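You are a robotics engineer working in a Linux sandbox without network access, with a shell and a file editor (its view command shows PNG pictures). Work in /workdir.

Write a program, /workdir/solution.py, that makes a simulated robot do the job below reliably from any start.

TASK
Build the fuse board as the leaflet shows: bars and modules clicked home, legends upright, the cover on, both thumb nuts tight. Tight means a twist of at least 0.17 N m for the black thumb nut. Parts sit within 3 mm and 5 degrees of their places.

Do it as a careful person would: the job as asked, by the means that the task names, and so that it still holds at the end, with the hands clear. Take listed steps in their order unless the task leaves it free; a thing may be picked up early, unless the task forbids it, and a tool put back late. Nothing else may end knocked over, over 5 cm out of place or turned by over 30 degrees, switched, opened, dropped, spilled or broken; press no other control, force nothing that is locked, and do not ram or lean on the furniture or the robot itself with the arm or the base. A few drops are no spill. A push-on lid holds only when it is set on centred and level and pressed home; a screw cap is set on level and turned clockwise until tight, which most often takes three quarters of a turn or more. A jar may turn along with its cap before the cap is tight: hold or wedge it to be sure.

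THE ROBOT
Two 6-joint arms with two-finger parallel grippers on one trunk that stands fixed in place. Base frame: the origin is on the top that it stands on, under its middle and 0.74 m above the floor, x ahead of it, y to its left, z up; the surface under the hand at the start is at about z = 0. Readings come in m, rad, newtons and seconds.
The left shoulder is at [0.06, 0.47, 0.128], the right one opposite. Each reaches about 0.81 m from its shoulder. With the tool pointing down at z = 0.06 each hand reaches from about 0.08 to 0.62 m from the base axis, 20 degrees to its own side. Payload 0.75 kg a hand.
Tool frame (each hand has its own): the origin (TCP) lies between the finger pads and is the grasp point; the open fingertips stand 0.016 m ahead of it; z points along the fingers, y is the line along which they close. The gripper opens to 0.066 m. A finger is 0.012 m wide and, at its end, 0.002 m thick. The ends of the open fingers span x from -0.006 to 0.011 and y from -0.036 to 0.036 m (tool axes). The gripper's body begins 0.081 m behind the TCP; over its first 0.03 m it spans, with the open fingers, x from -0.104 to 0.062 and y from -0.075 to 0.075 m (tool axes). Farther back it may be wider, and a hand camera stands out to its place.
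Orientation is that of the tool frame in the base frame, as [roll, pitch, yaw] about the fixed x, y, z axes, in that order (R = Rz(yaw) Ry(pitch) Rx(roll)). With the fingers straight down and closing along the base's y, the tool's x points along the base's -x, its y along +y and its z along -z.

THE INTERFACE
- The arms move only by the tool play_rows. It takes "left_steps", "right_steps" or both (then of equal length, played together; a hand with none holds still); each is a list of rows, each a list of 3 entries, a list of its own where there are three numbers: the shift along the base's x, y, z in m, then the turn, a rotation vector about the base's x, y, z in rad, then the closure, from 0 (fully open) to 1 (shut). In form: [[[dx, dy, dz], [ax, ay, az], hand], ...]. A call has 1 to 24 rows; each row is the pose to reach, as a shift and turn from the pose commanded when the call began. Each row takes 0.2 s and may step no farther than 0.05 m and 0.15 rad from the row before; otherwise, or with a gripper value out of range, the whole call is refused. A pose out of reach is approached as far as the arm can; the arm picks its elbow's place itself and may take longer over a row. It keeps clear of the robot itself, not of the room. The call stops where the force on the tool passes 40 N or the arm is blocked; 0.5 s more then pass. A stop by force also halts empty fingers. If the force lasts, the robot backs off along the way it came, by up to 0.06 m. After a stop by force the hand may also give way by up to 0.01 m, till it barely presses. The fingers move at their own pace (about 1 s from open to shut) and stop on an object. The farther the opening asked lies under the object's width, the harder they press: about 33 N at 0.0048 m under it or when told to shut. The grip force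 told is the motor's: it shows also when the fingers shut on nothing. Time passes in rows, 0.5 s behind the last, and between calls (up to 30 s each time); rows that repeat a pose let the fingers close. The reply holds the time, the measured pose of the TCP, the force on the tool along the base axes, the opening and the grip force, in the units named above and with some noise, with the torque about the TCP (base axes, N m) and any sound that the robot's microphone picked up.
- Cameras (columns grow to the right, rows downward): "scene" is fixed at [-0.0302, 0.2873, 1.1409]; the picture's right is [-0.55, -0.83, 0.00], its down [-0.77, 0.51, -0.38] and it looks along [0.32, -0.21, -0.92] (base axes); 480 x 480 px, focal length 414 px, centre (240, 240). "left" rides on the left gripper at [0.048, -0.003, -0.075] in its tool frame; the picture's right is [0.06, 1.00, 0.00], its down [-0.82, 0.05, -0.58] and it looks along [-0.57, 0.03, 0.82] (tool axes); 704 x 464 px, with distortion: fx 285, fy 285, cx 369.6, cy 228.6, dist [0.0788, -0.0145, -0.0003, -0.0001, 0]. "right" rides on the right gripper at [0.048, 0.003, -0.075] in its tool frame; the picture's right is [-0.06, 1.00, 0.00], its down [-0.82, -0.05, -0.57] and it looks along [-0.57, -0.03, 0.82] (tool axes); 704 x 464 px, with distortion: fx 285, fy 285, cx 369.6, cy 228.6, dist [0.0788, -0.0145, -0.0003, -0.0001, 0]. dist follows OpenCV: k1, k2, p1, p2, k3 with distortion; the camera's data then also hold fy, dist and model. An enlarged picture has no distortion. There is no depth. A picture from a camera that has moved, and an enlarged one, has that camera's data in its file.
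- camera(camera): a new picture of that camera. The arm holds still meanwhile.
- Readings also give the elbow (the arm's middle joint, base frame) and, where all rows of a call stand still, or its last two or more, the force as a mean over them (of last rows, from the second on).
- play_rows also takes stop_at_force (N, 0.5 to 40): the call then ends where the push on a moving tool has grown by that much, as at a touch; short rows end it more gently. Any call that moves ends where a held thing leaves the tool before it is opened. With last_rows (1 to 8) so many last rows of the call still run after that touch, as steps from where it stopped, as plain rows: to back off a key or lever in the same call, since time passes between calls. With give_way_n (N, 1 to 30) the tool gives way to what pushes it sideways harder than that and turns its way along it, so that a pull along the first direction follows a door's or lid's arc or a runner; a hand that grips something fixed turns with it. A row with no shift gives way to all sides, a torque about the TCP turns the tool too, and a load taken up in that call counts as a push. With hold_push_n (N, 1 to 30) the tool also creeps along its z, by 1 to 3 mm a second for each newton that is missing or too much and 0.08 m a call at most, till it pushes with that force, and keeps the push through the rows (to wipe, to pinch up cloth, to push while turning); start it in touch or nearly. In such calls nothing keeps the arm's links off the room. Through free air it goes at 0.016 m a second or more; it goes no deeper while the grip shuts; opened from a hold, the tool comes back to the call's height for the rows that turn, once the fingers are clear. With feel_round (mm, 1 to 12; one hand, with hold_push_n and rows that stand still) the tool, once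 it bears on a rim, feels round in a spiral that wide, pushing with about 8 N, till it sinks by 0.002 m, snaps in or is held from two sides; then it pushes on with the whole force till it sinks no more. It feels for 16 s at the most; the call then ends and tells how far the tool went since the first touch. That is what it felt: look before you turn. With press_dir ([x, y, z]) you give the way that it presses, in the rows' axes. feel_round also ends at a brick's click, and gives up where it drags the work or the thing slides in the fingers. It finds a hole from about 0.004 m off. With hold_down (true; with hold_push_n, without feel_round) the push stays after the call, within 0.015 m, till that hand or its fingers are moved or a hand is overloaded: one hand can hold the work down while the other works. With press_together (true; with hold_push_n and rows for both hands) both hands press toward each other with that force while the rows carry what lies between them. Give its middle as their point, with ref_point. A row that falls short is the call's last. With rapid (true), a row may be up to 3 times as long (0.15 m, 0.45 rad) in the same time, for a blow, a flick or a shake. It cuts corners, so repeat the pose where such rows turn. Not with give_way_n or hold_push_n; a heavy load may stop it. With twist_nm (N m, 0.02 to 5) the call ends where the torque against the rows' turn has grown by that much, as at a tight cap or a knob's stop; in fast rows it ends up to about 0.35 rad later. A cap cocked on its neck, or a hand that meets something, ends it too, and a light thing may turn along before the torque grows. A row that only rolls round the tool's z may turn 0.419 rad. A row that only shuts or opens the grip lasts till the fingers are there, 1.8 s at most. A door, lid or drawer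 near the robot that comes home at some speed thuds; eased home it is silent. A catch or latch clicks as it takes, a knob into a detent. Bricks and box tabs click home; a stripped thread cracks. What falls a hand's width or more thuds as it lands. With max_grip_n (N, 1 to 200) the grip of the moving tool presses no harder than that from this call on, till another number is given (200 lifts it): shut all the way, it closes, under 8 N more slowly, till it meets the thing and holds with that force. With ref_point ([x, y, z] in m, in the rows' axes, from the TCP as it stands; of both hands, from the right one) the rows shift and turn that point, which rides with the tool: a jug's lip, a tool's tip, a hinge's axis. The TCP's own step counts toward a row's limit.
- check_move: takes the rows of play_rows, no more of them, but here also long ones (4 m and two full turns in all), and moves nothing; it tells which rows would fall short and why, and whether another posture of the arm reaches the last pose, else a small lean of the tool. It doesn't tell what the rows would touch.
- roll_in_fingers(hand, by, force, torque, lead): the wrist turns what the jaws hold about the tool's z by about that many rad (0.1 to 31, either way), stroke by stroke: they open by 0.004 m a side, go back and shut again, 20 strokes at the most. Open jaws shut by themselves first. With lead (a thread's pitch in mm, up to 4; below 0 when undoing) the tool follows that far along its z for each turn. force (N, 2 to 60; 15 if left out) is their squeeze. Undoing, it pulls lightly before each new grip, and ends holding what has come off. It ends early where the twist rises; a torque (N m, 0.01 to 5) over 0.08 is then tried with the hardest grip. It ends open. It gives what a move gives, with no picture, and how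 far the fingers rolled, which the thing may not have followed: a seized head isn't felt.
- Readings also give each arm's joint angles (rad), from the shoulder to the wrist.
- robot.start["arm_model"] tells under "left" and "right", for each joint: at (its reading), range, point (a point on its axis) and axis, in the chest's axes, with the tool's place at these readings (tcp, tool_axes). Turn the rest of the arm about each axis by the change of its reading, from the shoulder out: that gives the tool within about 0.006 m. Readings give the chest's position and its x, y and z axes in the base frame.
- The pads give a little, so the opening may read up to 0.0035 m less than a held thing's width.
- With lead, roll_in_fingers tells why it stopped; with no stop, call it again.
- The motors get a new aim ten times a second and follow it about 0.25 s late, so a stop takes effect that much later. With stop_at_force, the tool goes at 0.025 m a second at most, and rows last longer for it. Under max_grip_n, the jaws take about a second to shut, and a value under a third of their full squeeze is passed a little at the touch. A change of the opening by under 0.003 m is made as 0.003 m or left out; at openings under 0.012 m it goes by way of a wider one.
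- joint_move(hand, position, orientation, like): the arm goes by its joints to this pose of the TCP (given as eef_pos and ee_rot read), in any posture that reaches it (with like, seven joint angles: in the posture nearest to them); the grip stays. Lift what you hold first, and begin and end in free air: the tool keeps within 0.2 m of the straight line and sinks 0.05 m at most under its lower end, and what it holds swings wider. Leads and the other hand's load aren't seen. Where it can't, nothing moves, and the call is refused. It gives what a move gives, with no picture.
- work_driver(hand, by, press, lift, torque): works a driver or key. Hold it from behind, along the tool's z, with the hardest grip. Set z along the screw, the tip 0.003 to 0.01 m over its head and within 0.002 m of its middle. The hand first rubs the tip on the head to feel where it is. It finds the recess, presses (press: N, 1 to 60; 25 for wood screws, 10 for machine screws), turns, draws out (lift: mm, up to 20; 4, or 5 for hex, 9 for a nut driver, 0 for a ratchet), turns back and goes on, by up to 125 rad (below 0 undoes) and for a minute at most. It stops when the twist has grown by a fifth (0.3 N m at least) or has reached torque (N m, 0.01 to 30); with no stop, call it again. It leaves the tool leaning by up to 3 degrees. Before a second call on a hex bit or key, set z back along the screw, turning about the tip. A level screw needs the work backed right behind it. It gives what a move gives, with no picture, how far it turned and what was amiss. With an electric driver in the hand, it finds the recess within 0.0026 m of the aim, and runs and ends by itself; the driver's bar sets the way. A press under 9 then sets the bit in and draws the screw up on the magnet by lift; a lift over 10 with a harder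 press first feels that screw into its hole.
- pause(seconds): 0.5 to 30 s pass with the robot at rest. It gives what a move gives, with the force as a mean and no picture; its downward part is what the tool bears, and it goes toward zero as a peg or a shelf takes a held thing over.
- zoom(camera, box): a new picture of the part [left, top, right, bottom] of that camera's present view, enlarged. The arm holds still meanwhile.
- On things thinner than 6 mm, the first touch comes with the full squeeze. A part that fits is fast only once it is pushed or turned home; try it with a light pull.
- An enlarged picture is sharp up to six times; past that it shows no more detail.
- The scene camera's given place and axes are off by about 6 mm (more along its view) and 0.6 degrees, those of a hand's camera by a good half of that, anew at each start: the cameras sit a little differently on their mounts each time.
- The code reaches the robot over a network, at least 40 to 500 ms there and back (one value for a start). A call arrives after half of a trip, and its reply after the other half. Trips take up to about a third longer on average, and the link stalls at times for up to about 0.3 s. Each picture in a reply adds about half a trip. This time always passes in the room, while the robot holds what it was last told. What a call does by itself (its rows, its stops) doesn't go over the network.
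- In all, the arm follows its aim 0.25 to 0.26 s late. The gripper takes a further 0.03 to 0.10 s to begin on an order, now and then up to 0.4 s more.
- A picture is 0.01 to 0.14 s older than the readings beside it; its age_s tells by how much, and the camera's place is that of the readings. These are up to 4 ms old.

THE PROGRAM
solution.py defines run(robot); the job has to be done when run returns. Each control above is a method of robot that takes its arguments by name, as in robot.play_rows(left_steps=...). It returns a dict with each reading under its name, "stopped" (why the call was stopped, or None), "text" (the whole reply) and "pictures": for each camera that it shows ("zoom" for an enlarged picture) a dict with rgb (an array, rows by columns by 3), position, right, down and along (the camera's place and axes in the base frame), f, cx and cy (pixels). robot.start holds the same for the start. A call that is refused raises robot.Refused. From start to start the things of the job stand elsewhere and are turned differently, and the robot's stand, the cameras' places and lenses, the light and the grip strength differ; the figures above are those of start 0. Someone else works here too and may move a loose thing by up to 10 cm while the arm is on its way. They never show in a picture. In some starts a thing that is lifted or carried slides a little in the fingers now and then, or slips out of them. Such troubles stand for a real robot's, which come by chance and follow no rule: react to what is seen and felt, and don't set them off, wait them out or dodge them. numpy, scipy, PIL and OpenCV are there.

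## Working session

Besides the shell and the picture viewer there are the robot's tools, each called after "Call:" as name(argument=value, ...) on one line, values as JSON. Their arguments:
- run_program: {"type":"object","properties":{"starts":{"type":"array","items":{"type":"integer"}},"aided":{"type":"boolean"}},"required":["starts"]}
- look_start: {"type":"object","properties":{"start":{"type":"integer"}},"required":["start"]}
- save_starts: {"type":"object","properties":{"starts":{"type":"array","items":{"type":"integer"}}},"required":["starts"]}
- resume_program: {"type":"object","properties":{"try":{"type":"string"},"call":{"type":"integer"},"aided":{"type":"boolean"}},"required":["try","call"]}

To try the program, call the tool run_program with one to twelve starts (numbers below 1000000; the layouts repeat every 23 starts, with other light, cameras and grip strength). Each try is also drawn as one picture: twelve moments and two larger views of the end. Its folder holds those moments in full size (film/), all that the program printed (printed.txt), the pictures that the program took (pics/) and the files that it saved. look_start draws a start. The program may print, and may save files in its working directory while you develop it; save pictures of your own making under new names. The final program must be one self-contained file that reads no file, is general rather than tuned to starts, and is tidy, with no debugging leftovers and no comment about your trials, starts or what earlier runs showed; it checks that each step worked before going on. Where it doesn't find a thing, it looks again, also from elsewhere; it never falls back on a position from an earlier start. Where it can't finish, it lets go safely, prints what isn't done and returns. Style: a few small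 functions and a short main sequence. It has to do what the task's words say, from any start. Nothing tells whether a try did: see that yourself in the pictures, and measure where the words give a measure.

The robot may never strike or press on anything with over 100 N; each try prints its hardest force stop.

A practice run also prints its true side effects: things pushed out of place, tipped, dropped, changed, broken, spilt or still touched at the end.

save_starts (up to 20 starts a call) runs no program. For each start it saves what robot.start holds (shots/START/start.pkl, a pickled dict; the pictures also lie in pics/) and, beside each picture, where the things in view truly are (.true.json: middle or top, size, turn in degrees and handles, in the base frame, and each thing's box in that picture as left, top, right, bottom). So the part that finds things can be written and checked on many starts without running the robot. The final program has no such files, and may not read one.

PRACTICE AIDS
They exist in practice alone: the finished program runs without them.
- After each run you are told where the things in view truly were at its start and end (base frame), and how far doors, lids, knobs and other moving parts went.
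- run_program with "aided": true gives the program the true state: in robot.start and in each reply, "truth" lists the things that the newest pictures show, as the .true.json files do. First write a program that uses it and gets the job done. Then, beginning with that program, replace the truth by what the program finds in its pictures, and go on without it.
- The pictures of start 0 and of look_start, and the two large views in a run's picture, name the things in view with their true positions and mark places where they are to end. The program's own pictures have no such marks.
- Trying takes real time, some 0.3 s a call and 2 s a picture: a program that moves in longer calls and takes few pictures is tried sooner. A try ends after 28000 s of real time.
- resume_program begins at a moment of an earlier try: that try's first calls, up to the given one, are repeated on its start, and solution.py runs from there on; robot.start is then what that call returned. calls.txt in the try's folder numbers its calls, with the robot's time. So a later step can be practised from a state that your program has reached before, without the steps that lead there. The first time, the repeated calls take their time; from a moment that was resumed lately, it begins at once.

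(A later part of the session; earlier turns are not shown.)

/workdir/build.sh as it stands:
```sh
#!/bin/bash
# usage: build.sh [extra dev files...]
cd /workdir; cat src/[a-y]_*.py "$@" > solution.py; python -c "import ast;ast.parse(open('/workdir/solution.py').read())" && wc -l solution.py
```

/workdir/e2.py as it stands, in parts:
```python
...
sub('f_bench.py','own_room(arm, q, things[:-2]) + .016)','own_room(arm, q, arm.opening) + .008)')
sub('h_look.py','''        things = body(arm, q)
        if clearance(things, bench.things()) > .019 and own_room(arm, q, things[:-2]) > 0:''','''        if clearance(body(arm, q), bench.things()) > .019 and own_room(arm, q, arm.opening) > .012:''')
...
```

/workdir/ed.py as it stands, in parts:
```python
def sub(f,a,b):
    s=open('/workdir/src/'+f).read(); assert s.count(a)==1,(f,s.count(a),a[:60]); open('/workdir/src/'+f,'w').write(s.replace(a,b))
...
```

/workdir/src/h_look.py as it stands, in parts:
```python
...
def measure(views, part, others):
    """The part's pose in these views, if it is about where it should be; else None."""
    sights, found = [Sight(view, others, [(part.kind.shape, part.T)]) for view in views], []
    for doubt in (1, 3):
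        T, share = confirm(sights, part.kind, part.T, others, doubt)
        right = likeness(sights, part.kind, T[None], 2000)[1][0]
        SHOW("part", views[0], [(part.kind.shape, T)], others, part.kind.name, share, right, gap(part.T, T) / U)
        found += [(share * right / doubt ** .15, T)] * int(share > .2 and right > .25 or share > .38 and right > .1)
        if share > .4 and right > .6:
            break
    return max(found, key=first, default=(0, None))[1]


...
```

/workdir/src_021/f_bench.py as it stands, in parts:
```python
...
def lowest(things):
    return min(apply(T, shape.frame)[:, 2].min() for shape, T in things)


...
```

View /workdir/v/a.png

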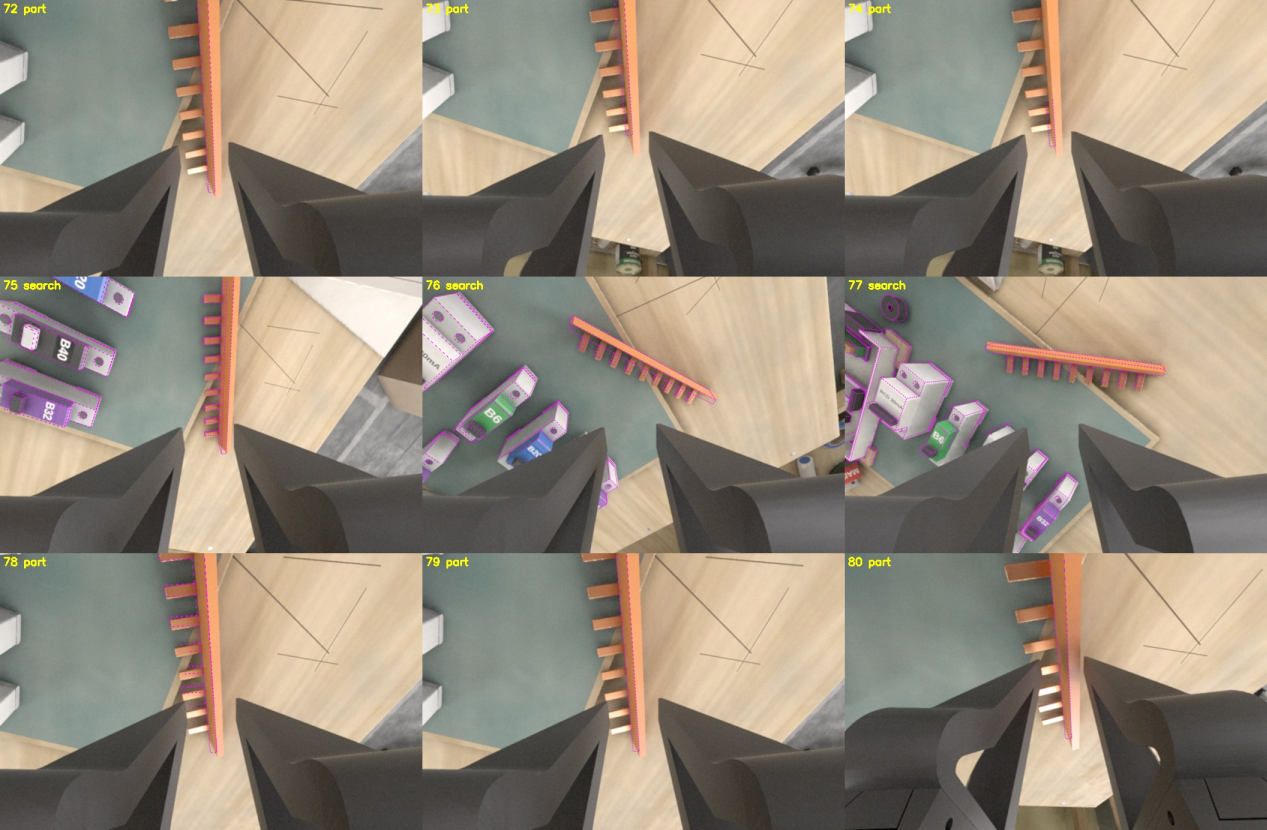

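```bash
cd /workdir && export OMP_NUM_THREADS=1 && python - <<'E'
from ed import *
sub('h_look.py','''        found += [(share * right / doubt ** .15, T)] * int(share > .2 and right > .25 or share > .38 and right > .1)
        if share > .4 and right > .6:
            break
''','''        if (share > .2 and right > .25 or share > .38 and right > .1) and lowest([(part.kind.shape, T)]) > -.008:
            found.append((share * right / doubt ** .15, T))
            if share > .4 and right > .6:
                break
''')
E
./build.sh x_dev.py x_main1.py && time python mock.py 0 8 2>&1 | tail
```

```text
1972 solution.py
0 sim 660 s, 377 calls, cpu 22
    shove white trip switch right [-10.    17.32   0.  ] 0.0
8 sim 744 s, 429 calls, cpu 45
real	1m7.632s
user	1m6.561s
sys	0m0.089s
```

Call:
run_program(starts=[32,33,42,43,44,45,49,51,57,58])

```text
start 32: the program ran to its end; ended at 2869 s after 1381 calls; force stops 3, the hardest at 45 N; side effects: none; picture: runs/022_start32/film.png
truly, at the start (base frame, m): slide-in grommet middle [0.499, 0.374, 0.021], turned -151.0 degrees; slide-in grommet middle [0.433, 0.285, 0.021], turned 77.0 degrees; slide-in grommet middle [0.452, 0.362, 0.021], turned -121.0 degrees; slide-in grommet middle [0.427, 0.19, 0.021], turned -126.0 degrees; orange busbar middle [0.377, -0.409, 0.021], turned 178.0 degrees; fuse board cover middle [0.305, 0.345, 0.033], turned -90.0 degrees; blue neutral bar middle [0.48, 0.101, 0.021], turned -90.0 degrees; green earth bar middle [0.452, -0.048, 0.016], turned -40.0 degrees; red main switch middle [0.245, -0.155, 0.047], turned -90.0 degrees; white trip switch middle [0.37, -0.155, 0.047], turned -90.0 degrees; black breaker middle [0.37, -0.318, 0.047], turned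 -90.0 degrees; purple breaker middle [0.245, -0.22, 0.047], turned -90.0 degrees; purple breaker middle [0.37, -0.367, 0.047], turned -90.0 degrees; yellow breaker middle [0.245, -0.318, 0.047], turned -90.0 degrees; blue breaker middle [0.37, -0.269, 0.047], turned -90.0 degrees; blue breaker middle [0.245, -0.367, 0.047], turned -90.0 degrees
truly, at the end (base frame, m): slide-in grommet middle [0.398, 0.012, 0.026], turned 90.0 degrees; slide-in grommet middle [0.398, 0.072, 0.026], turned 90.0 degrees; orange busbar middle [0.378, -0.493, 0.012], turned 175.0 degrees; fuse board cover middle [0.304, 0.043, 0.063], turned -89.0 degrees; blue neutral bar middle [0.426, 0.08, 0.021], turned -98.0 degrees; green earth bar middle [0.366, -0.016, 0.025], turned -90.0 degrees; red main switch middle [0.304, 0.131, 0.058], turned -90.0 degrees; white trip switch middle [0.305, 0.095, 0.058], turned -90.0 degrees; black breaker middle [0.305, 0.068, 0.058], turned -90.0 degrees; purple breaker middle [0.305, 0.05, 0.058], turned -90.0 degrees; purple breaker middle [0.305, 0.032, 0.058], turned -90.0 degrees; yellow breaker middle [0.305, 0.014, 0.058], turned -90.0 degrees; blue breaker middle [0.305, -0.004, 0.058], turned -90.0 degrees; blue breaker middle [0.305, -0.022, 0.058], turned -90.0 degrees; green breaker middle [0.305, -0.04, 0.058], turned -90.0 degrees; grey blank module middle [0.305, -0.057, 0.054], turned -90.0 degrees
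++++-+-+++++++++++++ 5428

start 33: the program ran to its end; ended at 2027 s after 828 calls; force stops 0; side effects: none; picture: runs/022_start33/film.png
truly, at the start (base frame, m): slide-in grommet middle [0.486, 0.409, 0.021], turned -2.0 degrees; slide-in grommet middle [0.529, 0.3, 0.006], turned -84.0 degrees; slide-in grommet middle [0.423, 0.355, 0.021], turned -81.0 degrees; slide-in grommet middle [0.436, 0.236, 0.021], turned -25.0 degrees; orange busbar middle [0.501, -0.301, 0.021], turned 44.0 degrees; fuse board cover middle [0.305, 0.345, 0.033], turned -90.0 degrees; blue neutral bar middle [0.48, 0.101, 0.021], turned -90.0 degrees; green earth bar middle [0.48, -0.021, 0.021], turned -90.0 degrees; red main switch middle [0.221, -0.151, 0.027], turned -176.0 degrees; white trip switch middle [0.394, -0.173, 0.027], turned -91.0 degrees; black breaker middle [0.37, -0.318, 0.047], turned -90.0 degrees; purple breaker middle [0.245, -0.22, 0.047], turned -90.0 degrees; purple breaker middle [0.37, -0.367, 0.047], turned -90.0 degrees; yellow breaker middle [0.245, -0.318, 0.047], turned -90.0 degrees; blue breaker middle [0.37, -0.269, 0.047], turned -90.0 degrees; blue breaker middle [0.245, -0.367, 0.047], turned -90.0 degrees
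truly, at the end (base frame, m): slide-in grommet middle [0.398, 0.132, 0.026], turned -90.0 degrees; slide-in grommet middle [0.398, 0.071, 0.026], turned 89.0 degrees; slide-in grommet middle [0.398, -0.048, 0.026], turned -91.0 degrees; fuse board cover middle [0.305, 0.043, 0.063], turned -90.0 degrees; blue neutral bar middle [0.366, 0.1, 0.025], turned -90.0 degrees; green earth bar middle [0.366, -0.016, 0.025], turned -90.0 degrees; red main switch middle [0.304, 0.132, 0.058], turned -90.0 degrees; white trip switch middle [0.305, 0.096, 0.058], turned -90.0 degrees; black breaker middle [0.305, 0.069, 0.058], turned -90.0 degrees; purple breaker middle [0.304, 0.051, 0.058], turned -90.0 degrees; purple breaker middle [0.305, 0.033, 0.058], turned -90.0 degrees; yellow breaker middle [0.305, 0.015, 0.058], turned -90.0 degrees; blue breaker middle [0.305, -0.003, 0.058], turned -90.0 degrees; blue breaker middle [0.305, -0.021, 0.058], turned -90.0 degrees; green breaker middle [0.304, -0.039, 0.058], turned -90.0 degrees; grey blank module middle [0.305, -0.057, 0.054], turned -90.0 degrees
++++++++++++++++++++ 4351

start 42: the program ran to its end; ended at 79 s after 33 calls; force stops 0; side effects: none; picture: runs/022_start42/film.png
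truly, at the start (base frame, m): slide-in grommet middle [0.536, 0.316, 0.006], turned -76.0 degrees; slide-in grommet middle [0.431, 0.362, 0.021], turned 153.0 degrees; slide-in grommet middle [0.432, 0.305, 0.021], turned -32.0 degrees; slide-in grommet middle [0.462, 0.223, 0.021], turned -7.0 degrees; orange busbar middle [0.517, -0.256, 0.021], turned -147.0 degrees; fuse board cover middle [0.305, 0.345, 0.033], turned -90.0 degrees; blue neutral bar middle [0.46, 0.12, 0.016], turned -16.0 degrees; green earth bar middle [0.444, -0.039, 0.016], turned 93.0 degrees; red main switch middle [0.146, -0.051, 0.018], turned 0.0 degrees; white trip switch middle [0.369, -0.141, 0.027], turned 2.0 degrees; black breaker middle [0.37, -0.318, 0.047], turned -90.0 degrees; purple breaker middle [0.245, -0.22, 0.047], turned -90.0 degrees; purple breaker middle [0.37, -0.367, 0.047], turned -90.0 degrees; yellow breaker middle [0.245, -0.318, 0.047], turned -90.0 degrees; blue breaker middle [0.37, -0.269, 0.047], turned -90.0 degrees; blue breaker middle [0.245, -0.367, 0.047], turned -90.0 degrees
truly, at the end (base frame, m): slide-in grommet middle [0.536, 0.316, 0.006], turned -76.0 degrees; slide-in grommet middle [0.431, 0.362, 0.021], turned 153.0 degrees; slide-in grommet middle [0.432, 0.305, 0.021], turned -32.0 degrees; slide-in grommet middle [0.462, 0.223, 0.021], turned -7.0 degrees; orange busbar middle [0.517, -0.256, 0.021], turned -147.0 degrees; fuse board cover middle [0.305, 0.345, 0.033], turned -90.0 degrees; blue neutral bar middle [0.46, 0.12, 0.016], turned -16.0 degrees; green earth bar middle [0.444, -0.039, 0.016], turned 93.0 degrees; red main switch middle [0.146, -0.051, 0.018], turned 0.0 degrees; white trip switch middle [0.369, -0.141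, 0.027], turned 2.0 degrees; black breaker middle [0.37, -0.318, 0.047], turned -90.0 degrees; purple breaker middle [0.245, -0.22, 0.047], turned -90.0 degrees; purple breaker middle [0.37, -0.367, 0.047], turned -90.0 degrees; yellow breaker middle [0.245, -0.318, 0.047], turned -90.0 degrees; blue breaker middle [0.37, -0.269, 0.047], turned -90.0 degrees; blue breaker middle [0.245, -0.367, 0.047], turned -90.0 degrees
<run_path>.Setback: the right arm finds no place to look from
 121

start 43: the program ran to its end; ended at 1805 s after 816 calls; force stops 1, the hardest at 41 N; side effects: none; picture: runs/022_start43/film.png
truly, at the start (base frame, m): slide-in grommet middle [0.534, 0.306, 0.011], turned 41.0 degrees; slide-in grommet middle [0.498, 0.368, 0.021], turned 121.0 degrees; slide-in grommet middle [0.437, 0.382, 0.021], turned 176.0 degrees; slide-in grommet middle [0.432, 0.259, 0.021], turned 99.0 degrees; orange busbar middle [0.504, -0.361, 0.021], turned -102.0 degrees; fuse board cover middle [0.305, 0.345, 0.033], turned -90.0 degrees; blue neutral bar middle [0.48, 0.101, 0.021], turned -90.0 degrees; green earth bar middle [0.439, 0.009, 0.016], turned 74.0 degrees; red main switch middle [0.162, -0.146, 0.023], turned 180.0 degrees; white trip switch middle [0.331, -0.141, 0.027], turned -113.0 degrees; black breaker middle [0.37, -0.318, 0.047], turned -90.0 degrees; purple breaker middle [0.245, -0.22, 0.047], turned -90.0 degrees; purple breaker middle [0.37, -0.367, 0.047], turned -90.0 degrees; yellow breaker middle [0.245, -0.318, 0.047], turned -90.0 degrees; blue breaker middle [0.37, -0.269, 0.047], turned -90.0 degrees; blue breaker middle [0.245, -0.367, 0.047], turned -90.0 degrees
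truly, at the end (base frame, m): slide-in grommet middle [0.399, 0.01, 0.026], turned 90.0 degrees; slide-in grommet middle [0.399, 0.131, 0.026], turned 90.0 degrees; orange busbar middle [0.263, 0.04, 0.025], turned -90.0 degrees; fuse board cover middle [0.305, 0.042, 0.063], turned -90.0 degrees; blue neutral bar middle [0.367, 0.098, 0.025], turned -90.0 degrees; green earth bar middle [0.366, -0.018, 0.025], turned 90.0 degrees; red main switch middle [0.306, 0.131, 0.058], turned -90.0 degrees; white trip switch middle [0.306, 0.095, 0.058], turned -90.0 degrees; black breaker middle [0.306, 0.068, 0.058], turned -90.0 degrees; purple breaker middle [0.306, 0.05, 0.058], turned -90.0 degrees; purple breaker middle [0.305, 0.031, 0.058], turned -90.0 degrees; yellow breaker middle [0.306, 0.013, 0.058], turned -90.0 degrees; blue breaker middle [0.306, -0.005, 0.058], turned -90.0 degrees; blue breaker middle [0.305, -0.023, 0.058], turned -90.0 degrees; green breaker middle [0.305, -0.04, 0.058], turned -90.0 degrees; grey blank module middle [0.306, -0.058, 0.054], turned -90.0 degrees
++++++++++++++++++++ 3783

start 44: the program ran to its end; ended at 1719 s after 725 calls; force stops 3, the hardest at 42 N; side effects: none; picture: runs/022_start44/film.png
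truly, at the start (base frame, m): slide-in grommet middle [0.535, 0.304, 0.006], turned -122.0 degrees; slide-in grommet middle [0.458, 0.515, 0.012], turned 2.0 degrees; slide-in grommet middle [0.438, 0.436, 0.021], turned 118.0 degrees; slide-in grommet middle [0.431, 0.246, 0.021], turned -150.0 degrees; orange busbar middle [0.485, -0.317, 0.021], turned -93.0 degrees; fuse board cover middle [0.305, 0.345, 0.033], turned -90.0 degrees; blue neutral bar middle [0.458, 0.123, 0.016], turned -47.0 degrees; green earth bar middle [0.48, -0.021, 0.021], turned -90.0 degrees; red main switch middle [0.153, -0.15, 0.023], turned 180.0 degrees; white trip switch middle [0.37, -0.155, 0.047], turned -90.0 degrees; black breaker middle [0.37, -0.318, 0.047], turned -90.0 degrees; purple breaker middle [0.245, -0.22, 0.047], turned -90.0 degrees; purple breaker middle [0.37, -0.367, 0.047], turned -90.0 degrees; yellow breaker middle [0.245, -0.318, 0.047], turned -90.0 degrees; blue breaker middle [0.37, -0.269, 0.047], turned -90.0 degrees; blue breaker middle [0.245, -0.367, 0.047], turned -90.0 degrees
truly, at the end (base frame, m): slide-in grommet middle [0.398, 0.132, 0.026], turned -90.0 degrees; slide-in grommet middle [0.398, 0.072, 0.026], turned 90.0 degrees; fuse board cover middle [0.305, 0.04, 0.063], turned -90.0 degrees; blue neutral bar middle [0.366, 0.1, 0.025], turned 90.0 degrees; green earth bar middle [0.367, -0.016, 0.025], turned -90.0 degrees; red main switch middle [0.305, 0.131, 0.058], turned -90.0 degrees; white trip switch middle [0.305, 0.095, 0.058], turned -90.0 degrees; purple breaker middle [0.306, 0.05, 0.058], turned -90.0 degrees; blue breaker middle [0.305, -0.004, 0.058], turned -90.0 degrees; blue breaker middle [0.306, -0.022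, 0.058], turned -90.0 degrees; green breaker middle [0.306, -0.04, 0.058], turned -90.0 degrees; grey blank module middle [0.306, -0.058, 0.054], turned -90.0 degrees; black thumb nut middle [0.235, 0.153, 0.081], turned 159.0 degrees; black thumb nut middle [0.236, -0.071, 0.081], turned -123.0 degrees
++++++++++++++++++++ 3903

start 45: the program ran to its end; ended at 70 s after 33 calls; force stops 0; side effects: none; picture: runs/022_start45/film.png
truly, at the start (base frame, m): slide-in grommet middle [0.433, 0.357, 0.021], turned 50.0 degrees; slide-in grommet middle [0.536, 0.441, 0.006], turned 130.0 degrees; slide-in grommet middle [0.497, 0.301, 0.021], turned -50.0 degrees; slide-in grommet middle [0.439, 0.255, 0.021], turned 165.0 degrees; orange busbar middle [0.504, -0.322, 0.021], turned -138.0 degrees; fuse board cover middle [0.305, 0.345, 0.033], turned -90.0 degrees; blue neutral bar middle [0.465, 0.146, 0.016], turned -9.0 degrees; green earth bar middle [0.48, -0.021, 0.021], turned -90.0 degrees; red main switch middle [0.245, -0.155, 0.047], turned -90.0 degrees; white trip switch middle [0.438, -0.121, 0.027], turned 114.0 degrees; black breaker middle [0.37, -0.318, 0.047], turned -90.0 degrees; purple breaker middle [0.245, -0.22, 0.047], turned -90.0 degrees; purple breaker middle [0.37, -0.367, 0.047], turned -90.0 degrees; yellow breaker middle [0.245, -0.318, 0.047], turned -90.0 degrees; blue breaker middle [0.37, -0.269, 0.047], turned -90.0 degrees; blue breaker middle [0.245, -0.367, 0.047], turned -90.0 degrees
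truly, at the end (base frame, m): slide-in grommet middle [0.433, 0.357, 0.021], turned 50.0 degrees; slide-in grommet middle [0.536, 0.441, 0.006], turned 130.0 degrees; slide-in grommet middle [0.497, 0.301, 0.021], turned -50.0 degrees; slide-in grommet middle [0.439, 0.255, 0.021], turned 165.0 degrees; orange busbar middle [0.504, -0.322, 0.021], turned -138.0 degrees; fuse board cover middle [0.305, 0.345, 0.033], turned -90.0 degrees; blue neutral bar middle [0.465, 0.146, 0.016], turned -9.0 degrees; green earth bar middle [0.48, -0.021, 0.021], turned -90.0 degrees; red main switch middle [0.245, -0.155, 0.047], turned -90.0 degrees; white trip switch middle [0.438, -0.121, 0.027], turned 114.0 degrees; black breaker middle [0.37, -0.318, 0.047], turned -90.0 degrees; purple breaker middle [0.245, -0.22, 0.047], turned -90.0 degrees; yellow breaker middle [0.245, -0.318, 0.047], turned -90.0 degrees; blue breaker middle [0.37, -0.269, 0.047], turned -90.0 degrees; blue breaker middle [0.245, -0.367, 0.047], turned -90.0 degrees; green breaker middle [0.37, -0.22, 0.047], turned -90.0 degrees
<run_path>.Setback: the right arm finds no place to look from
 114

start 49: the program ran to its end; ended at 1661 s after 817 calls; force stops 1, the hardest at 44 N; side effects: none; picture: runs/022_start49/film.png
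truly, at the start (base frame, m): slide-in grommet middle [0.434, 0.456, 0.021], turned -74.0 degrees; slide-in grommet middle [0.509, 0.509, 0.006], turned 27.0 degrees; slide-in grommet middle [0.444, 0.318, 0.021], turned -36.0 degrees; slide-in grommet middle [0.426, 0.257, 0.021], turned -76.0 degrees; orange busbar middle [0.517, -0.344, 0.021], turned -118.0 degrees; fuse board cover middle [0.305, 0.345, 0.033], turned -90.0 degrees; blue neutral bar middle [0.461, 0.123, 0.016], turned 149.0 degrees; green earth bar middle [0.43, -0.02, 0.016], turned 89.0 degrees; red main switch middle [0.151, 0.049, 0.023], turned 180.0 degrees; white trip switch middle [0.349, -0.141, 0.027], turned 113.0 degrees; black breaker middle [0.37, -0.318, 0.047], turned -90.0 degrees; purple breaker middle [0.245, -0.22, 0.047], turned -90.0 degrees; purple breaker middle [0.37, -0.367, 0.047], turned -90.0 degrees; yellow breaker middle [0.245, -0.318, 0.047], turned -90.0 degrees; blue breaker middle [0.37, -0.269, 0.047], turned -90.0 degrees; blue breaker middle [0.245, -0.367, 0.047], turned -90.0 degrees
truly, at the end (base frame, m): slide-in grommet middle [0.398, 0.132, 0.026], turned -90.0 degrees; slide-in grommet middle [0.399, 0.012, 0.026], turned -90.0 degrees; slide-in grommet middle [0.399, -0.048, 0.026], turned 90.0 degrees; orange busbar middle [0.263, 0.041, 0.025], turned -90.0 degrees; fuse board cover middle [0.305, 0.043, 0.063], turned -89.0 degrees; blue neutral bar middle [0.366, 0.1, 0.025], turned 90.0 degrees; green earth bar middle [0.367, -0.016, 0.025], turned 91.0 degrees; red main switch middle [0.305, 0.131, 0.058], turned -90.0 degrees; white trip switch middle [0.305, 0.095, 0.058], turned -90.0 degrees; black breaker middle [0.305, 0.068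, 0.058], turned -90.0 degrees; purple breaker middle [0.306, 0.05, 0.058], turned -90.0 degrees; purple breaker middle [0.306, 0.032, 0.058], turned -90.0 degrees; yellow breaker middle [0.306, 0.014, 0.058], turned -90.0 degrees; blue breaker middle [0.306, -0.004, 0.058], turned -90.0 degrees; blue breaker middle [0.306, -0.022, 0.058], turned -90.0 degrees; green breaker middle [0.306, -0.039, 0.058], turned -90.0 degrees
++++++++++++++++++++ 3714

start 51: the program ran to its end; ended at 1771 s after 786 calls; force stops 0; side effects: none; picture: runs/022_start51/film.png
truly, at the start (base frame, m): slide-in grommet middle [0.538, 0.311, 0.006], turned 115.0 degrees; slide-in grommet middle [0.507, 0.455, 0.021], turned 15.0 degrees; slide-in grommet middle [0.315, 0.203, 0.021], turned 3.0 degrees; slide-in grommet middle [0.475, 0.247, 0.021], turned -90.0 degrees; orange busbar middle [0.471, -0.286, 0.021], turned 106.0 degrees; fuse board cover middle [0.297, 0.381, 0.033], turned 96.0 degrees; blue neutral bar middle [0.459, 0.085, 0.016], turned -128.0 degrees; green earth bar middle [0.452, -0.047, 0.016], turned -52.0 degrees; red main switch middle [0.146, -0.152, 0.022], turned 175.0 degrees; white trip switch middle [0.37, -0.155, 0.047], turned -90.0 degrees; black breaker middle [0.37, -0.318, 0.047], turned -90.0 degrees; purple breaker middle [0.245, -0.22, 0.047], turned -90.0 degrees; purple breaker middle [0.37, -0.367, 0.047], turned -90.0 degrees; yellow breaker middle [0.245, -0.318, 0.047], turned -90.0 degrees; blue breaker middle [0.37, -0.269, 0.047], turned -90.0 degrees; blue breaker middle [0.245, -0.367, 0.047], turned -90.0 degrees
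truly, at the end (base frame, m): slide-in grommet middle [0.399, 0.132, 0.026], turned -90.0 degrees; slide-in grommet middle [0.4, -0.049, 0.026], turned 90.0 degrees; orange busbar middle [0.263, 0.04, 0.025], turned -90.0 degrees; fuse board cover middle [0.306, 0.04, 0.063], turned -90.0 degrees; blue neutral bar middle [0.367, 0.099, 0.025], turned 90.0 degrees; green earth bar middle [0.367, -0.017, 0.025], turned -90.0 degrees; white trip switch middle [0.306, 0.095, 0.058], turned -90.0 degrees; yellow breaker middle [0.306, 0.014, 0.058], turned -90.0 degrees; blue breaker middle [0.306, -0.004, 0.058], turned -90.0 degrees; blue breaker middle [0.306, -0.022, 0.058], turned -90.0 degrees; green breaker middle [0.307, -0.04, 0.058], turned -90.0 degrees; grey blank module middle [0.307, -0.058, 0.054], turned -90.0 degrees; black thumb nut middle [0.235, 0.153, 0.081], turned 176.0 degrees; black thumb nut middle [0.236, -0.071, 0.081], turned -153.0 degrees
++++++++++++++++++++ 3783

start 57: the program ran to its end; ended at 1752 s after 743 calls; force stops 1, the hardest at 40 N; side effects: none; picture: runs/022_start57/film.png
truly, at the start (base frame, m): slide-in grommet middle [0.513, 0.414, 0.021], turned -108.0 degrees; slide-in grommet middle [0.533, 0.313, 0.006], turned -102.0 degrees; slide-in grommet middle [0.441, 0.511, 0.006], turned -175.0 degrees; slide-in grommet middle [0.412, 0.243, 0.021], turned 82.0 degrees; orange busbar middle [0.494, -0.349, 0.021], turned 119.0 degrees; fuse board cover middle [0.297, 0.425, 0.033], turned 100.0 degrees; blue neutral bar middle [0.457, 0.067, 0.016], turned 9.0 degrees; green earth bar middle [0.474, -0.049, 0.016], turned 96.0 degrees; red main switch middle [0.187, -0.167, 0.027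], turned 162.0 degrees; white trip switch middle [0.37, -0.155, 0.047], turned -90.0 degrees; black breaker middle [0.37, -0.318, 0.047], turned -90.0 degrees; purple breaker middle [0.245, -0.22, 0.047], turned -90.0 degrees; purple breaker middle [0.37, -0.367, 0.047], turned -90.0 degrees; yellow breaker middle [0.245, -0.318, 0.047], turned -90.0 degrees; blue breaker middle [0.37, -0.269, 0.047], turned -90.0 degrees; blue breaker middle [0.245, -0.367, 0.047], turned -90.0 degrees
truly, at the end (base frame, m): fuse board cover middle [0.305, 0.039, 0.063], turned -90.0 degrees; blue neutral bar middle [0.366, 0.098, 0.025], turned -90.0 degrees; green earth bar middle [0.366, -0.018, 0.025], turned 90.0 degrees; red main switch middle [0.305, 0.131, 0.058], turned -90.0 degrees; white trip switch middle [0.305, 0.095, 0.058], turned -90.0 degrees; purple breaker middle [0.305, 0.05, 0.058], turned -90.0 degrees; purple breaker middle [0.306, 0.032, 0.059], turned -90.0 degrees; yellow breaker middle [0.306, 0.014, 0.058], turned -90.0 degrees; blue breaker middle [0.305, -0.004, 0.058], turned -90.0 degrees; blue breaker middle [0.306, -0.022, 0.058], turned -90.0 degrees; green breaker middle [0.305, -0.04, 0.058], turned -90.0 degrees; grey blank module middle [0.306, -0.058, 0.054], turned -90.0 degrees; black thumb nut middle [0.236, 0.153, 0.081], turned -165.0 degrees; black thumb nut middle [0.235, -0.071, 0.081], turned -56.0 degrees
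++++++++++++++++++++ 3671

start 58: the program ran to its end; ended at 1924 s after 850 calls; force stops 2, the hardest at 41 N; side effects: none; picture: runs/022_start58/film.png
truly, at the start (base frame, m): slide-in grommet middle [0.484, 0.505, 0.006], turned -170.0 degrees; slide-in grommet middle [0.475, 0.424, 0.021], turned 123.0 degrees; slide-in grommet middle [0.523, 0.289, 0.019], turned -148.0 degrees; slide-in grommet middle [0.489, 0.233, 0.021], turned -66.0 degrees; orange busbar middle [0.442, -0.231, 0.021], turned -89.0 degrees; fuse board cover middle [0.305, 0.345, 0.033], turned -90.0 degrees; blue neutral bar middle [0.44, -0.011, 0.016], turned -72.0 degrees; green earth bar middle [0.471, 0.057, 0.016], turned -7.0 degrees; red main switch middle [0.153, -0.155, 0.023], turned 180.0 degrees; white trip switch middle [0.293, -0.147, 0.027], turned 54.0 degrees; black breaker middle [0.37, -0.318, 0.047], turned -90.0 degrees; purple breaker middle [0.245, -0.22, 0.047], turned -90.0 degrees; purple breaker middle [0.37, -0.367, 0.047], turned -90.0 degrees; yellow breaker middle [0.245, -0.318, 0.047], turned -90.0 degrees; blue breaker middle [0.37, -0.269, 0.047], turned -90.0 degrees; blue breaker middle [0.245, -0.367, 0.047], turned -90.0 degrees
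truly, at the end (base frame, m): slide-in grommet middle [0.398, 0.072, 0.026], turned -90.0 degrees; slide-in grommet middle [0.397, 0.132, 0.026], turned 90.0 degrees; orange busbar middle [0.262, 0.042, 0.025], turned -90.0 degrees; fuse board cover middle [0.305, 0.04, 0.063], turned -90.0 degrees; blue neutral bar middle [0.365, 0.1, 0.025], turned 90.0 degrees; green earth bar middle [0.365, -0.016, 0.025], turned -90.0 degrees; red main switch middle [0.304, 0.132, 0.058], turned -90.0 degrees; white trip switch middle [0.304, 0.096, 0.058], turned -90.0 degrees; black breaker middle [0.304, 0.069, 0.058], turned -90.0 degrees; purple breaker middle [0.305, 0.051, 0.058], turned -90.0 degrees; purple breaker middle [0.304, 0.033, 0.058], turned -90.0 degrees; yellow breaker middle [0.304, 0.015, 0.058], turned -90.0 degrees; blue breaker middle [0.304, -0.003, 0.058], turned -90.0 degrees; blue breaker middle [0.304, -0.021, 0.058], turned -90.0 degrees; green breaker middle [0.305, -0.039, 0.058], turned -90.0 degrees; grey blank module middle [0.305, -0.057, 0.054], turned -90.0 degrees
++++++++++++++++++++ 4153
```

```bash
cd /workdir; cp -r src src_022; for s in 32 33 42 43 44 45 49 51 57 58; do echo "== $s"; grep "SETBACK\|FAILED\| mount \| box \[" runs/022_start$s/log.txt | cut -c1-150; done; cat runs/022_start42/log.txt | cut -c1-150 | tail -32
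```

```text
== 32
   17 c7 mount 0.45 [-9.4 -3.7 4.3] [0.24 -0.10 -0.08]
   25 c9 => box [299.4 33.0 11.5] [0.02 -0.01 1.00] 0.52 18179.4 0.81
   65 c18 mount 0.46 [2.3 1.2 -1.4] [-0.04 0.16 -0.05]
   73 c20 => box [307.8 50.5 14.4] [-0.03 0.01 1.00] 0.50 18054.4 0.81
   92 c24 box [304.4 42.2 9.0] [0.00 0.00 -89.9]
  345 c122 SETBACK the blue neutral bar is not where it was
  482 c170 SETBACK no blue neutral bar is to be seen
  620 c214 SETBACK no blue neutral bar is to be seen
  755 c258 SETBACK no blue neutral bar is to be seen
  891 c302 SETBACK no blue neutral bar is to be seen
 1031 c346 SETBACK no blue neutral bar is to be seen
 1170 c390 SETBACK no blue neutral bar is to be seen
 1170 c390 FAILED no blue neutral bar is to be seen
 1326 c460 SETBACK the green earth bar does not click home
 1450 c507 SETBACK the fingers missed the busbar
 1477 c518 SETBACK the fingers missed the busbar
 1496 c528 SETBACK the fingers missed the busbar
 1517 c538 SETBACK the fingers missed the busbar
 1537 c548 SETBACK the fingers missed the busbar
 1556 c558 SETBACK the fingers missed the busbar
 1578 c568 SETBACK the fingers missed the busbar
 1578 c568 FAILED the fingers missed the busbar
 1712 c646 SETBACK the red main switch does not click home
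 1733 c656 SETBACK the red main switch is not where it was
== 33
   16 c7 mount 0.48 [-2.0 -4.0 -0.43] [0.55 -0.06 0.05]
   25 c9 => box [308.4 24.3 8.8] [0.03 0.03 1.00] 0.55 21582.4 0.87
   62 c18 mount 0.46 [-2.5 -5.7 -5.4] [0.28 -0.65 0.50]
   70 c20 => box [312.8 16.2 1.1] [0.06 0.01 1.00] 0.44 19358.8 0.83
   88 c24 box [296.9 39.4 9.0] [0.00 0.00 -90.0]
  233 c75 SETBACK the grommet lies otherwise than it seemed
  405 c144 SETBACK the blue neutral bar is not where it was
  774 c287 SETBACK the left arm fell short: stopped in row 5 (left hand): the held thing left the tool; the commanded pose is now the measured one
== 42
   18 c7 mount 0.46 [-2.9 1.2 4.8] [-0.51 0.32 -0.03]
   27 c9 => box [317.7 57.6 2.9] [-0.05 0.04 1.00] 0.48 15262.8 0.74
   70 c18 mount 0.45 [4.0 -0.25 -8.5] [-0.19 0.21 0.18]
   79 c20 => box [747.4 140.0 3.4] [0.11 0.15 0.98] 0.22 10068.1 0.84
== 43
   14 c7 mount 0.47 [-1.2 -0.07 2.6] [-0.09 0.01 0.18]
   21 c9 => box [295.0 41.8 10.7] [0.00 -0.04 1.00] 0.50 18593.1 0.82
   55 c18 mount 0.48 [-6.0 -2.3 4.0] [0.27 0.06 -0.34]
   62 c20 => box [316.2 35.2 3.0] [0.02 0.06 1.00] 0.50 17413.1 0.80
   79 c24 box [309.7 41.2 9.0] [0.00 0.00 -89.4]
  685 c314 SETBACK the right arm fell short: stopped in row 1 (right hand): the held thing left the tool; the commanded pose is now the measured one
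  706 c323 SETBACK the purple breaker lies otherwise than it seemed
  733 c338 SETBACK the purple breaker lies otherwise than it seemed
== 44
   17 c7 mount 0.45 [2.6 -3.7 0.52] [0.03 0.35 0.35]
   26 c9 => box [299.9 17.0 14.0] [0.06 0.01 1.00] 0.50 17460.0 0.80
   66 c18 mount 0.48 [-4.1 -1.9 -3.5] [0.22 -0.10 0.17]
   75 c20 => box [320.5 47.1 8.3] [0.00 0.07 1.00] 0.50 15751.9 0.75
   95 c24 box [296.9 44.0 9.0] [-0.00 -0.00 -90.4]
  249 c76 SETBACK the grommet lies otherwise than it seemed
== 45
   15 c7 mount 0.47 [-1.8 2.8 1.5] [-0.36 -0.22 0.19]
   24 c9 => box [313.5 54.0 2.0] [-0.06 0.02 1.00] 0.50 16157.2 0.76
   62 c18 mount 0.48 [-1.9 1.3 -3.0] [-0.13 -0.14 0.14]
   69 c20 => box [689.7 103.1 -4.3] [-0.06 -0.13 0.99] 0.25 10359.3 0.78
== 49
   14 c7 mount 0.47 [-3.0 1.9 4.1] [-0.00 -0.12 -0.29]
   21 c9 => box [296.8 62.5 7.3] [-0.03 -0.04 1.00] 0.51 20895.5 0.85
   52 c18 mount 0.46 [1.3 3.7 -1.4] [0.04 0.08 -0.72]
   59 c20 => box [314.7 33.4 3.6] [0.03 0.03 1.00] 0.47 20070.2 0.84
   74 c24 box [306.2 35.7 9.0] [-0.00 -0.00 -92.1]
  126 c38 SETBACK the grommet lies otherwise than it seemed
== 51
   15 c7 mount 0.47 [1.4 -0.18 -1.3] [-0.42 0.20 -0.12]
   23 c9 => box [299.0 17.8 15.7] [0.06 -0.00 1.00] 0.53 21667.3 0.87
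   57 c18 mount 0.46 [-0.49 0.23 7.2] [-0.11 -0.14 0.58]
   64 c20 => box [300.6 35.8 8.5] [0.00 -0.01 1.00] 0.52 20249.4 0.86
   81 c24 box [297.6 40.8 9.0] [-0.00 -0.00 -90.4]
  167 c55 SETBACK the grommet lies otherwise than it seemed
  366 c141 SETBACK the blue neutral bar is not where it was
  460 c179 SETBACK the green earth bar is not where it was
  486 c186 SETBACK the hand has no room at the green earth bar
== 57
   16 c7 mount 0.47 [4.7 3.4 -8.4] [-0.41 -0.24 0.27]
   24 c9 => box [323.4 32.2 5.4] [-0.00 0.06 1.00] 0.53 17033.3 0.77
   60 c18 mount 0.46 [0.46 -1.9 3.1] [0.39 0.11 0.32]
   68 c20 => box [297.4 38.7 9.7] [-0.01 -0.02 1.00] 0.46 16175.8 0.78
   85 c24 box [298.0 36.1 9.0] [0.00 0.00 -89.8]
  138 c38 SETBACK the grommet lies otherwise than it seemed
  263 c90 SETBACK the grommet lies otherwise than it seemed
  868 c340 SETBACK the right arm fell short: stopped in row 5 (right hand): the held thing left the tool; the commanded pose is now the measured one
 1044 c422 SETBACK the right arm fell short: stopped in row 21 (right hand): the held thing left the tool; the commanded pose is now the measured one
== 58
   15 c7 mount 0.47 [-1.5 -1.7 2.5] [0.08 0.01 -0.07]
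   23 c9 => box [279.0 45.5 15.4] [0.01 -0.10 0.99] 0.51 17921.9 0.81
   57 c18 mount 0.46 [0.02 -0.55 -0.74] [0.16 -0.22 -0.41]
   64 c20 => box [312.9 36.3 7.5] [0.01 0.03 1.00] 0.49 19878.8 0.84
   82 c24 box [318.0 44.0 9.0] [0.00 0.00 -89.3]
  133 c38 SETBACK the grommet lies otherwise than it seemed
  769 c328 SETBACK the red main switch does not click home
   18 c7 mount 0.46 [-2.9 1.2 4.8] [-0.51 0.32 -0.03]
   27 c9 => box [317.7 57.6 2.9] [-0.05 0.04 1.00] 0.48 15262.8 0.74
   27 c9 => cover [639.2 64.9 13.4] [0.07 -0.03 1.00] 0.32 7996.4 0.80
   27 c9 cal left 0.52 [0.36 0.09 -0.10 -0.03 0.09 0.00]
   39 c10 cal left 0.54 [-2.3 0.70 0.75 -1.3 -0.32 -0.46]
   39 c10 #1 align
   43 c11 cal left 0.53 [-0.69 1.2 -0.28 0.03 0.03 -0.07]
   43 c11 #2 align
   50 c13 cal left 0.52 [-0.30 0.10 -0.22 0.06 0.02 -0.03]
   50 c13 #3 align
   70 c18 mount 0.45 [4.0 -0.25 -8.5] [-0.19 0.21 0.18]
   79 c20 => cover [314.8 388.9 -1.3] [-0.02 -0.00 1.00] 0.32 9323.3 0.91
   79 c20 => box [747.4 140.0 3.4] [0.11 0.15 0.98] 0.22 10068.1 0.84
   79 c20 cal right 0.18 [-0.35 -0.42 0.03 0.10 0.04 0.02]
   79 c20 Traceback (most recent call last):
  File "solution.py", line 1950, in run
    find_box(bench)
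    ~~~~~~~~^^^^^^^
  File "solution.py", line 1168, in find_box
    if align(bench, arm, np.array([x, y, 0])):
       ~~~~~^^^^^^^^^^^^^^^^^^^^^^^^^^^^^^^^^
  File "solution.py", line 1153, in align
    view = look_from(bench, arm, bench.box[:3, 3], .24, slant, side * roll + np.array([-20, 0, 20]))
  File "solution.py", line 1123, in look_from
    travel(bench, arm, viewpoint(bench, arm, *where))
                       ~~~~~~~~~^^^^^^^^^^^^^^^^^^^^
  File "solution.py", line 1119, in viewpoint
    raise Setback(f"the {arm.side} arm finds no place to look from")
<run_path>.Setback: the right arm finds no place to look from
```

```bash
cd /workdir && ls runs/022_start42/pics | tail -8; cat dev5.py | head -80; cat sheet.py; python - <<'E'
import cv2,glob,numpy as np
ims=[cv2.imread(sorted(glob.glob(f'/workdir/runs/022_start{s}/pics/*.png'))[-1]) for s in (42,45)]
print([i.shape for i in ims])
cv2.imwrite('/workdir/v/a.png',np.hstack(ims))
E
```

```text
033_zoom.json
033_zoom.png
035_zoom.json
035_zoom.png
038_zoom.json
038_zoom.png
042_zoom.json
042_zoom.png
from tools import *
import time,sys,os
for f in sorted(glob.glob('/workdir/src/[a-y]_*.py')): exec(compile(open(f).read(),f,'exec'))
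np.set_printoptions(linewidth=200,suppress=True,precision=2)
U=np.repeat([MM,DEG],3); KN={k.name:k for k in KINDS}
SHAPES = dict(box=BOX, mat=MAT, table=TABLE, leaflet=LEAFLET, **{k.name: k.shape for k in KINDS})
def LOG(*a): pass
FOUND=SHOW=CALL=LOG
class Fake:
    class Refused(Exception): pass
    def __init__(s): s.start=start(0)
def rundir(run,st): return sorted(glob.glob(f'/workdir/runs/{"%03d"%run if run else "*"}_start{st}'))[-1]
def bench_of(parts,box=None):
    b=Bench(Fake()); b.box=pose([.305,.045,.009],rot(-Z*np.pi/2)) if box is None else box
    b.parts=[Part(KN[n],levelled(KN[n].shape,T)) for n,T in parts]
    for a in b.arms: a.q=a.solve(pose([.28, .92 * a.shoulder[1, 3], .3], rot(Y * np.pi)))
    return b
def shot(run,st,n):
    d=pickle.load(open(rundir(run,st)+'/s%03d.pkl'%n,'rb'))
    v=View(dict(rgb=cv2.imdecode(d['png'],1),f=d['f'],cx=d['centre'][0]+.5,cy=d['centre'][1]+.5,position=d['T'][:3,3],right=d['T'][:3,0],down=d['T'][:3,1],along=d['T'][:3,2]))
    v.free=np.unpackbits(d['free'])[:np.prod(d['shape'])].reshape(d['shape']); v.free[-3:]=0
    return v,[(SHAPES[n],T) for n,T in d['things'] if n],[(SHAPES[n],T) for n,T in d['others'] if n]
def draw(v,things,others=[],scale=1,g=.7,crop=None,col=(255,0,255),a=None):
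    if a is None: a=cv2.resize(gam(v.rgb,g),None,fx=scale,fy=scale,interpolation=cv2.INTER_CUBIC)
    if things:
        P,uv,n,L,c,*_=outline(v,things,others,9999); t=np.c_[n[:,1],-n[:,0]]*np.minimum(L,30)[:,None]*.25
        for p,q in zip(uv-t,uv+t): cv2.line(a,tuple(np.int32(((p+.5)*scale-.5)*16)),tuple(np.int32(((q+.5)*scale-.5)*16)),col,1,cv2.LINE_AA,4)
    if crop is not None: a=a[max(0,int(crop[1]*scale)):int(crop[3]*scale),max(0,int(crop[0]*scale)):int(crop[2]*scale)]
    return np.ascontiguousarray(a)
def closeup(v,shape,T,others=[],size=300,over=True,g=.6,pad=1.15):
    c=v.project(apply(T,shape.middle)); r=pad*shape.radius*v.f/np.linalg.norm(v.T[:3,3]-apply(T,shape.middle)); s=size/2/r
    A=np.array([[s,0,size/2-s*c[0]],[0,s,size/2-s*c[1]]]); a=cv2.warpAffine(gam(v.rgb,g),A,(size,size),flags=cv2.INTER_CUBIC)
    if over:
        P,uv,n,L,*_=outline(v,[(shape,T)],others,9999); t=np.c_[n[:,1],-n[:,0]]*np.minimum(L,30)[:,None]*.2
        for p,q in zip(uv-t,uv+t): cv2.line(a,tuple(np.int32((p*s+A[:,2])*16)),tuple(np.int32((q*s+A[:,2])*16)),(255,0,255),1,cv2.LINE_AA,4)
    return a
def plot(x,y,w=260,h=200,yr=None,title=''):
    a=np.full((h,w,3),255,np.uint8); x=np.array(x,float); y=np.array(y,float).reshape(len(x),-1)
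    y0,y1=yr or (y.min()-1e-6,y.max()+1e-6); fx=lambda x:(x-x.min())/(np.ptp(x)+1e-9)*(w-10)+5; fy=lambda y:h-5-(y-y0)/(y1-y0)*(h-10)
    for g in np.arange(np.ceil(y0/5)*5,y1,5): cv2.line(a,(0,int(fy(g))),(w,int(fy(g))),(120,120,120) if g==0 else (220,220,220),1)
    for k,c in zip(range(y.shape[1]),[(0,0,200),(200,0,0),(0,150,0),(200,120,0)]):
        P=np.c_[fx(x),fy(y[:,k])]; cv2.polylines(a,[np.int32(P*16)],False,c,1,cv2.LINE_AA,4)
    cv2.putText(a,title,(3,12),0,.4,(0,0,0),1); cv2.rectangle(a,(0,0),(w-1,h-1),(0,0,0)); return a
def layout(st):
    fs=sorted(glob.glob(f'/workdir/runs/*_start{st}/state.pkl'))
    if fs and int(fs[-1].split('/')[-2][:3])>=12:
        d=pickle.load(open(fs[-1],'rb')); b=bench_of(d['parts'],d['box'])
        for a,(e,m,q) in zip(b.arms,d['arms']): a.error,a.mount=e,m
        return b
    return bench_of(pickle.load(open(f'/workdir/v/found{st}.pkl','rb')))
def topview(things,s=500,xr=(.08,.6),yr=(-.48,.6)):
    xy=np.mgrid[xr[1]:xr[0]:-1/s,yr[1]:yr[0]:-1/s].transpose(1,2,0); eye=np.array([.35,0,60])
    rays=np.c_[xy.reshape(-1,2),np.zeros(xy[...,0].size)]-eye; rays/=np.linalg.norm(rays,axis=1,keepdims=True)
    far,paint,_=cast(eye,rays,things); rgb=np.exp(TINTS@np.linalg.inv(TO_TINT))[paint]*215
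    h=(eye[2]+far*rays[:,2]).clip(0,1).reshape(xy.shape[:2]); e=np.hypot(*np.gradient(h))>.0008
    a=rgb.reshape(*xy.shape[:2],3).clip(0,255); a[e]*=.6
    return a.astype(np.uint8)
def full_layout(st):
    b=layout(st); b.parts=[p for p in b.parts if not (p.kind.name=='grey blank' and p.T[1,3]>0)]
    B=b.box
    for n,T in (('green earth bar',pose([.48,-.021,.009],rot(-Z*np.pi/2))),('blue neutral bar',pose([.48,.105,.009],rot(-Z*np.pi/2)))):
        if not any(p.kind.name==n for p in b.parts): b.parts.append(Part(KN[n],T))
    for p in b.parts:
        p.T=shifted(p.T,-Z*clearance([(p.kind.shape,p.T)],b.floors()))
    return b
from tools import *
import sys
# sheet.py RUN cols scale ST:n,n-m ...
run,cols,scale=int(sys.argv[1]),int(sys.argv[2]),float(sys.argv[3]); out=[]
for a in sys.argv[4:]:
    st,ks=a.split(':'); d=sorted(glob.glob(f'/workdir/runs/{"%03d"%run if run else "*"}_start{st}'))[-1]
    for k in ks.split(','):
        k=list(map(int,k.split('-')))
        for n in range(k[0],k[-1]+1): out.append(im(d+'/s%03d.jpg'%n))
grid(out,cols,'/workdir/v/a.png',scale)
[(461, 704, 3), (461, 704, 3)]
```

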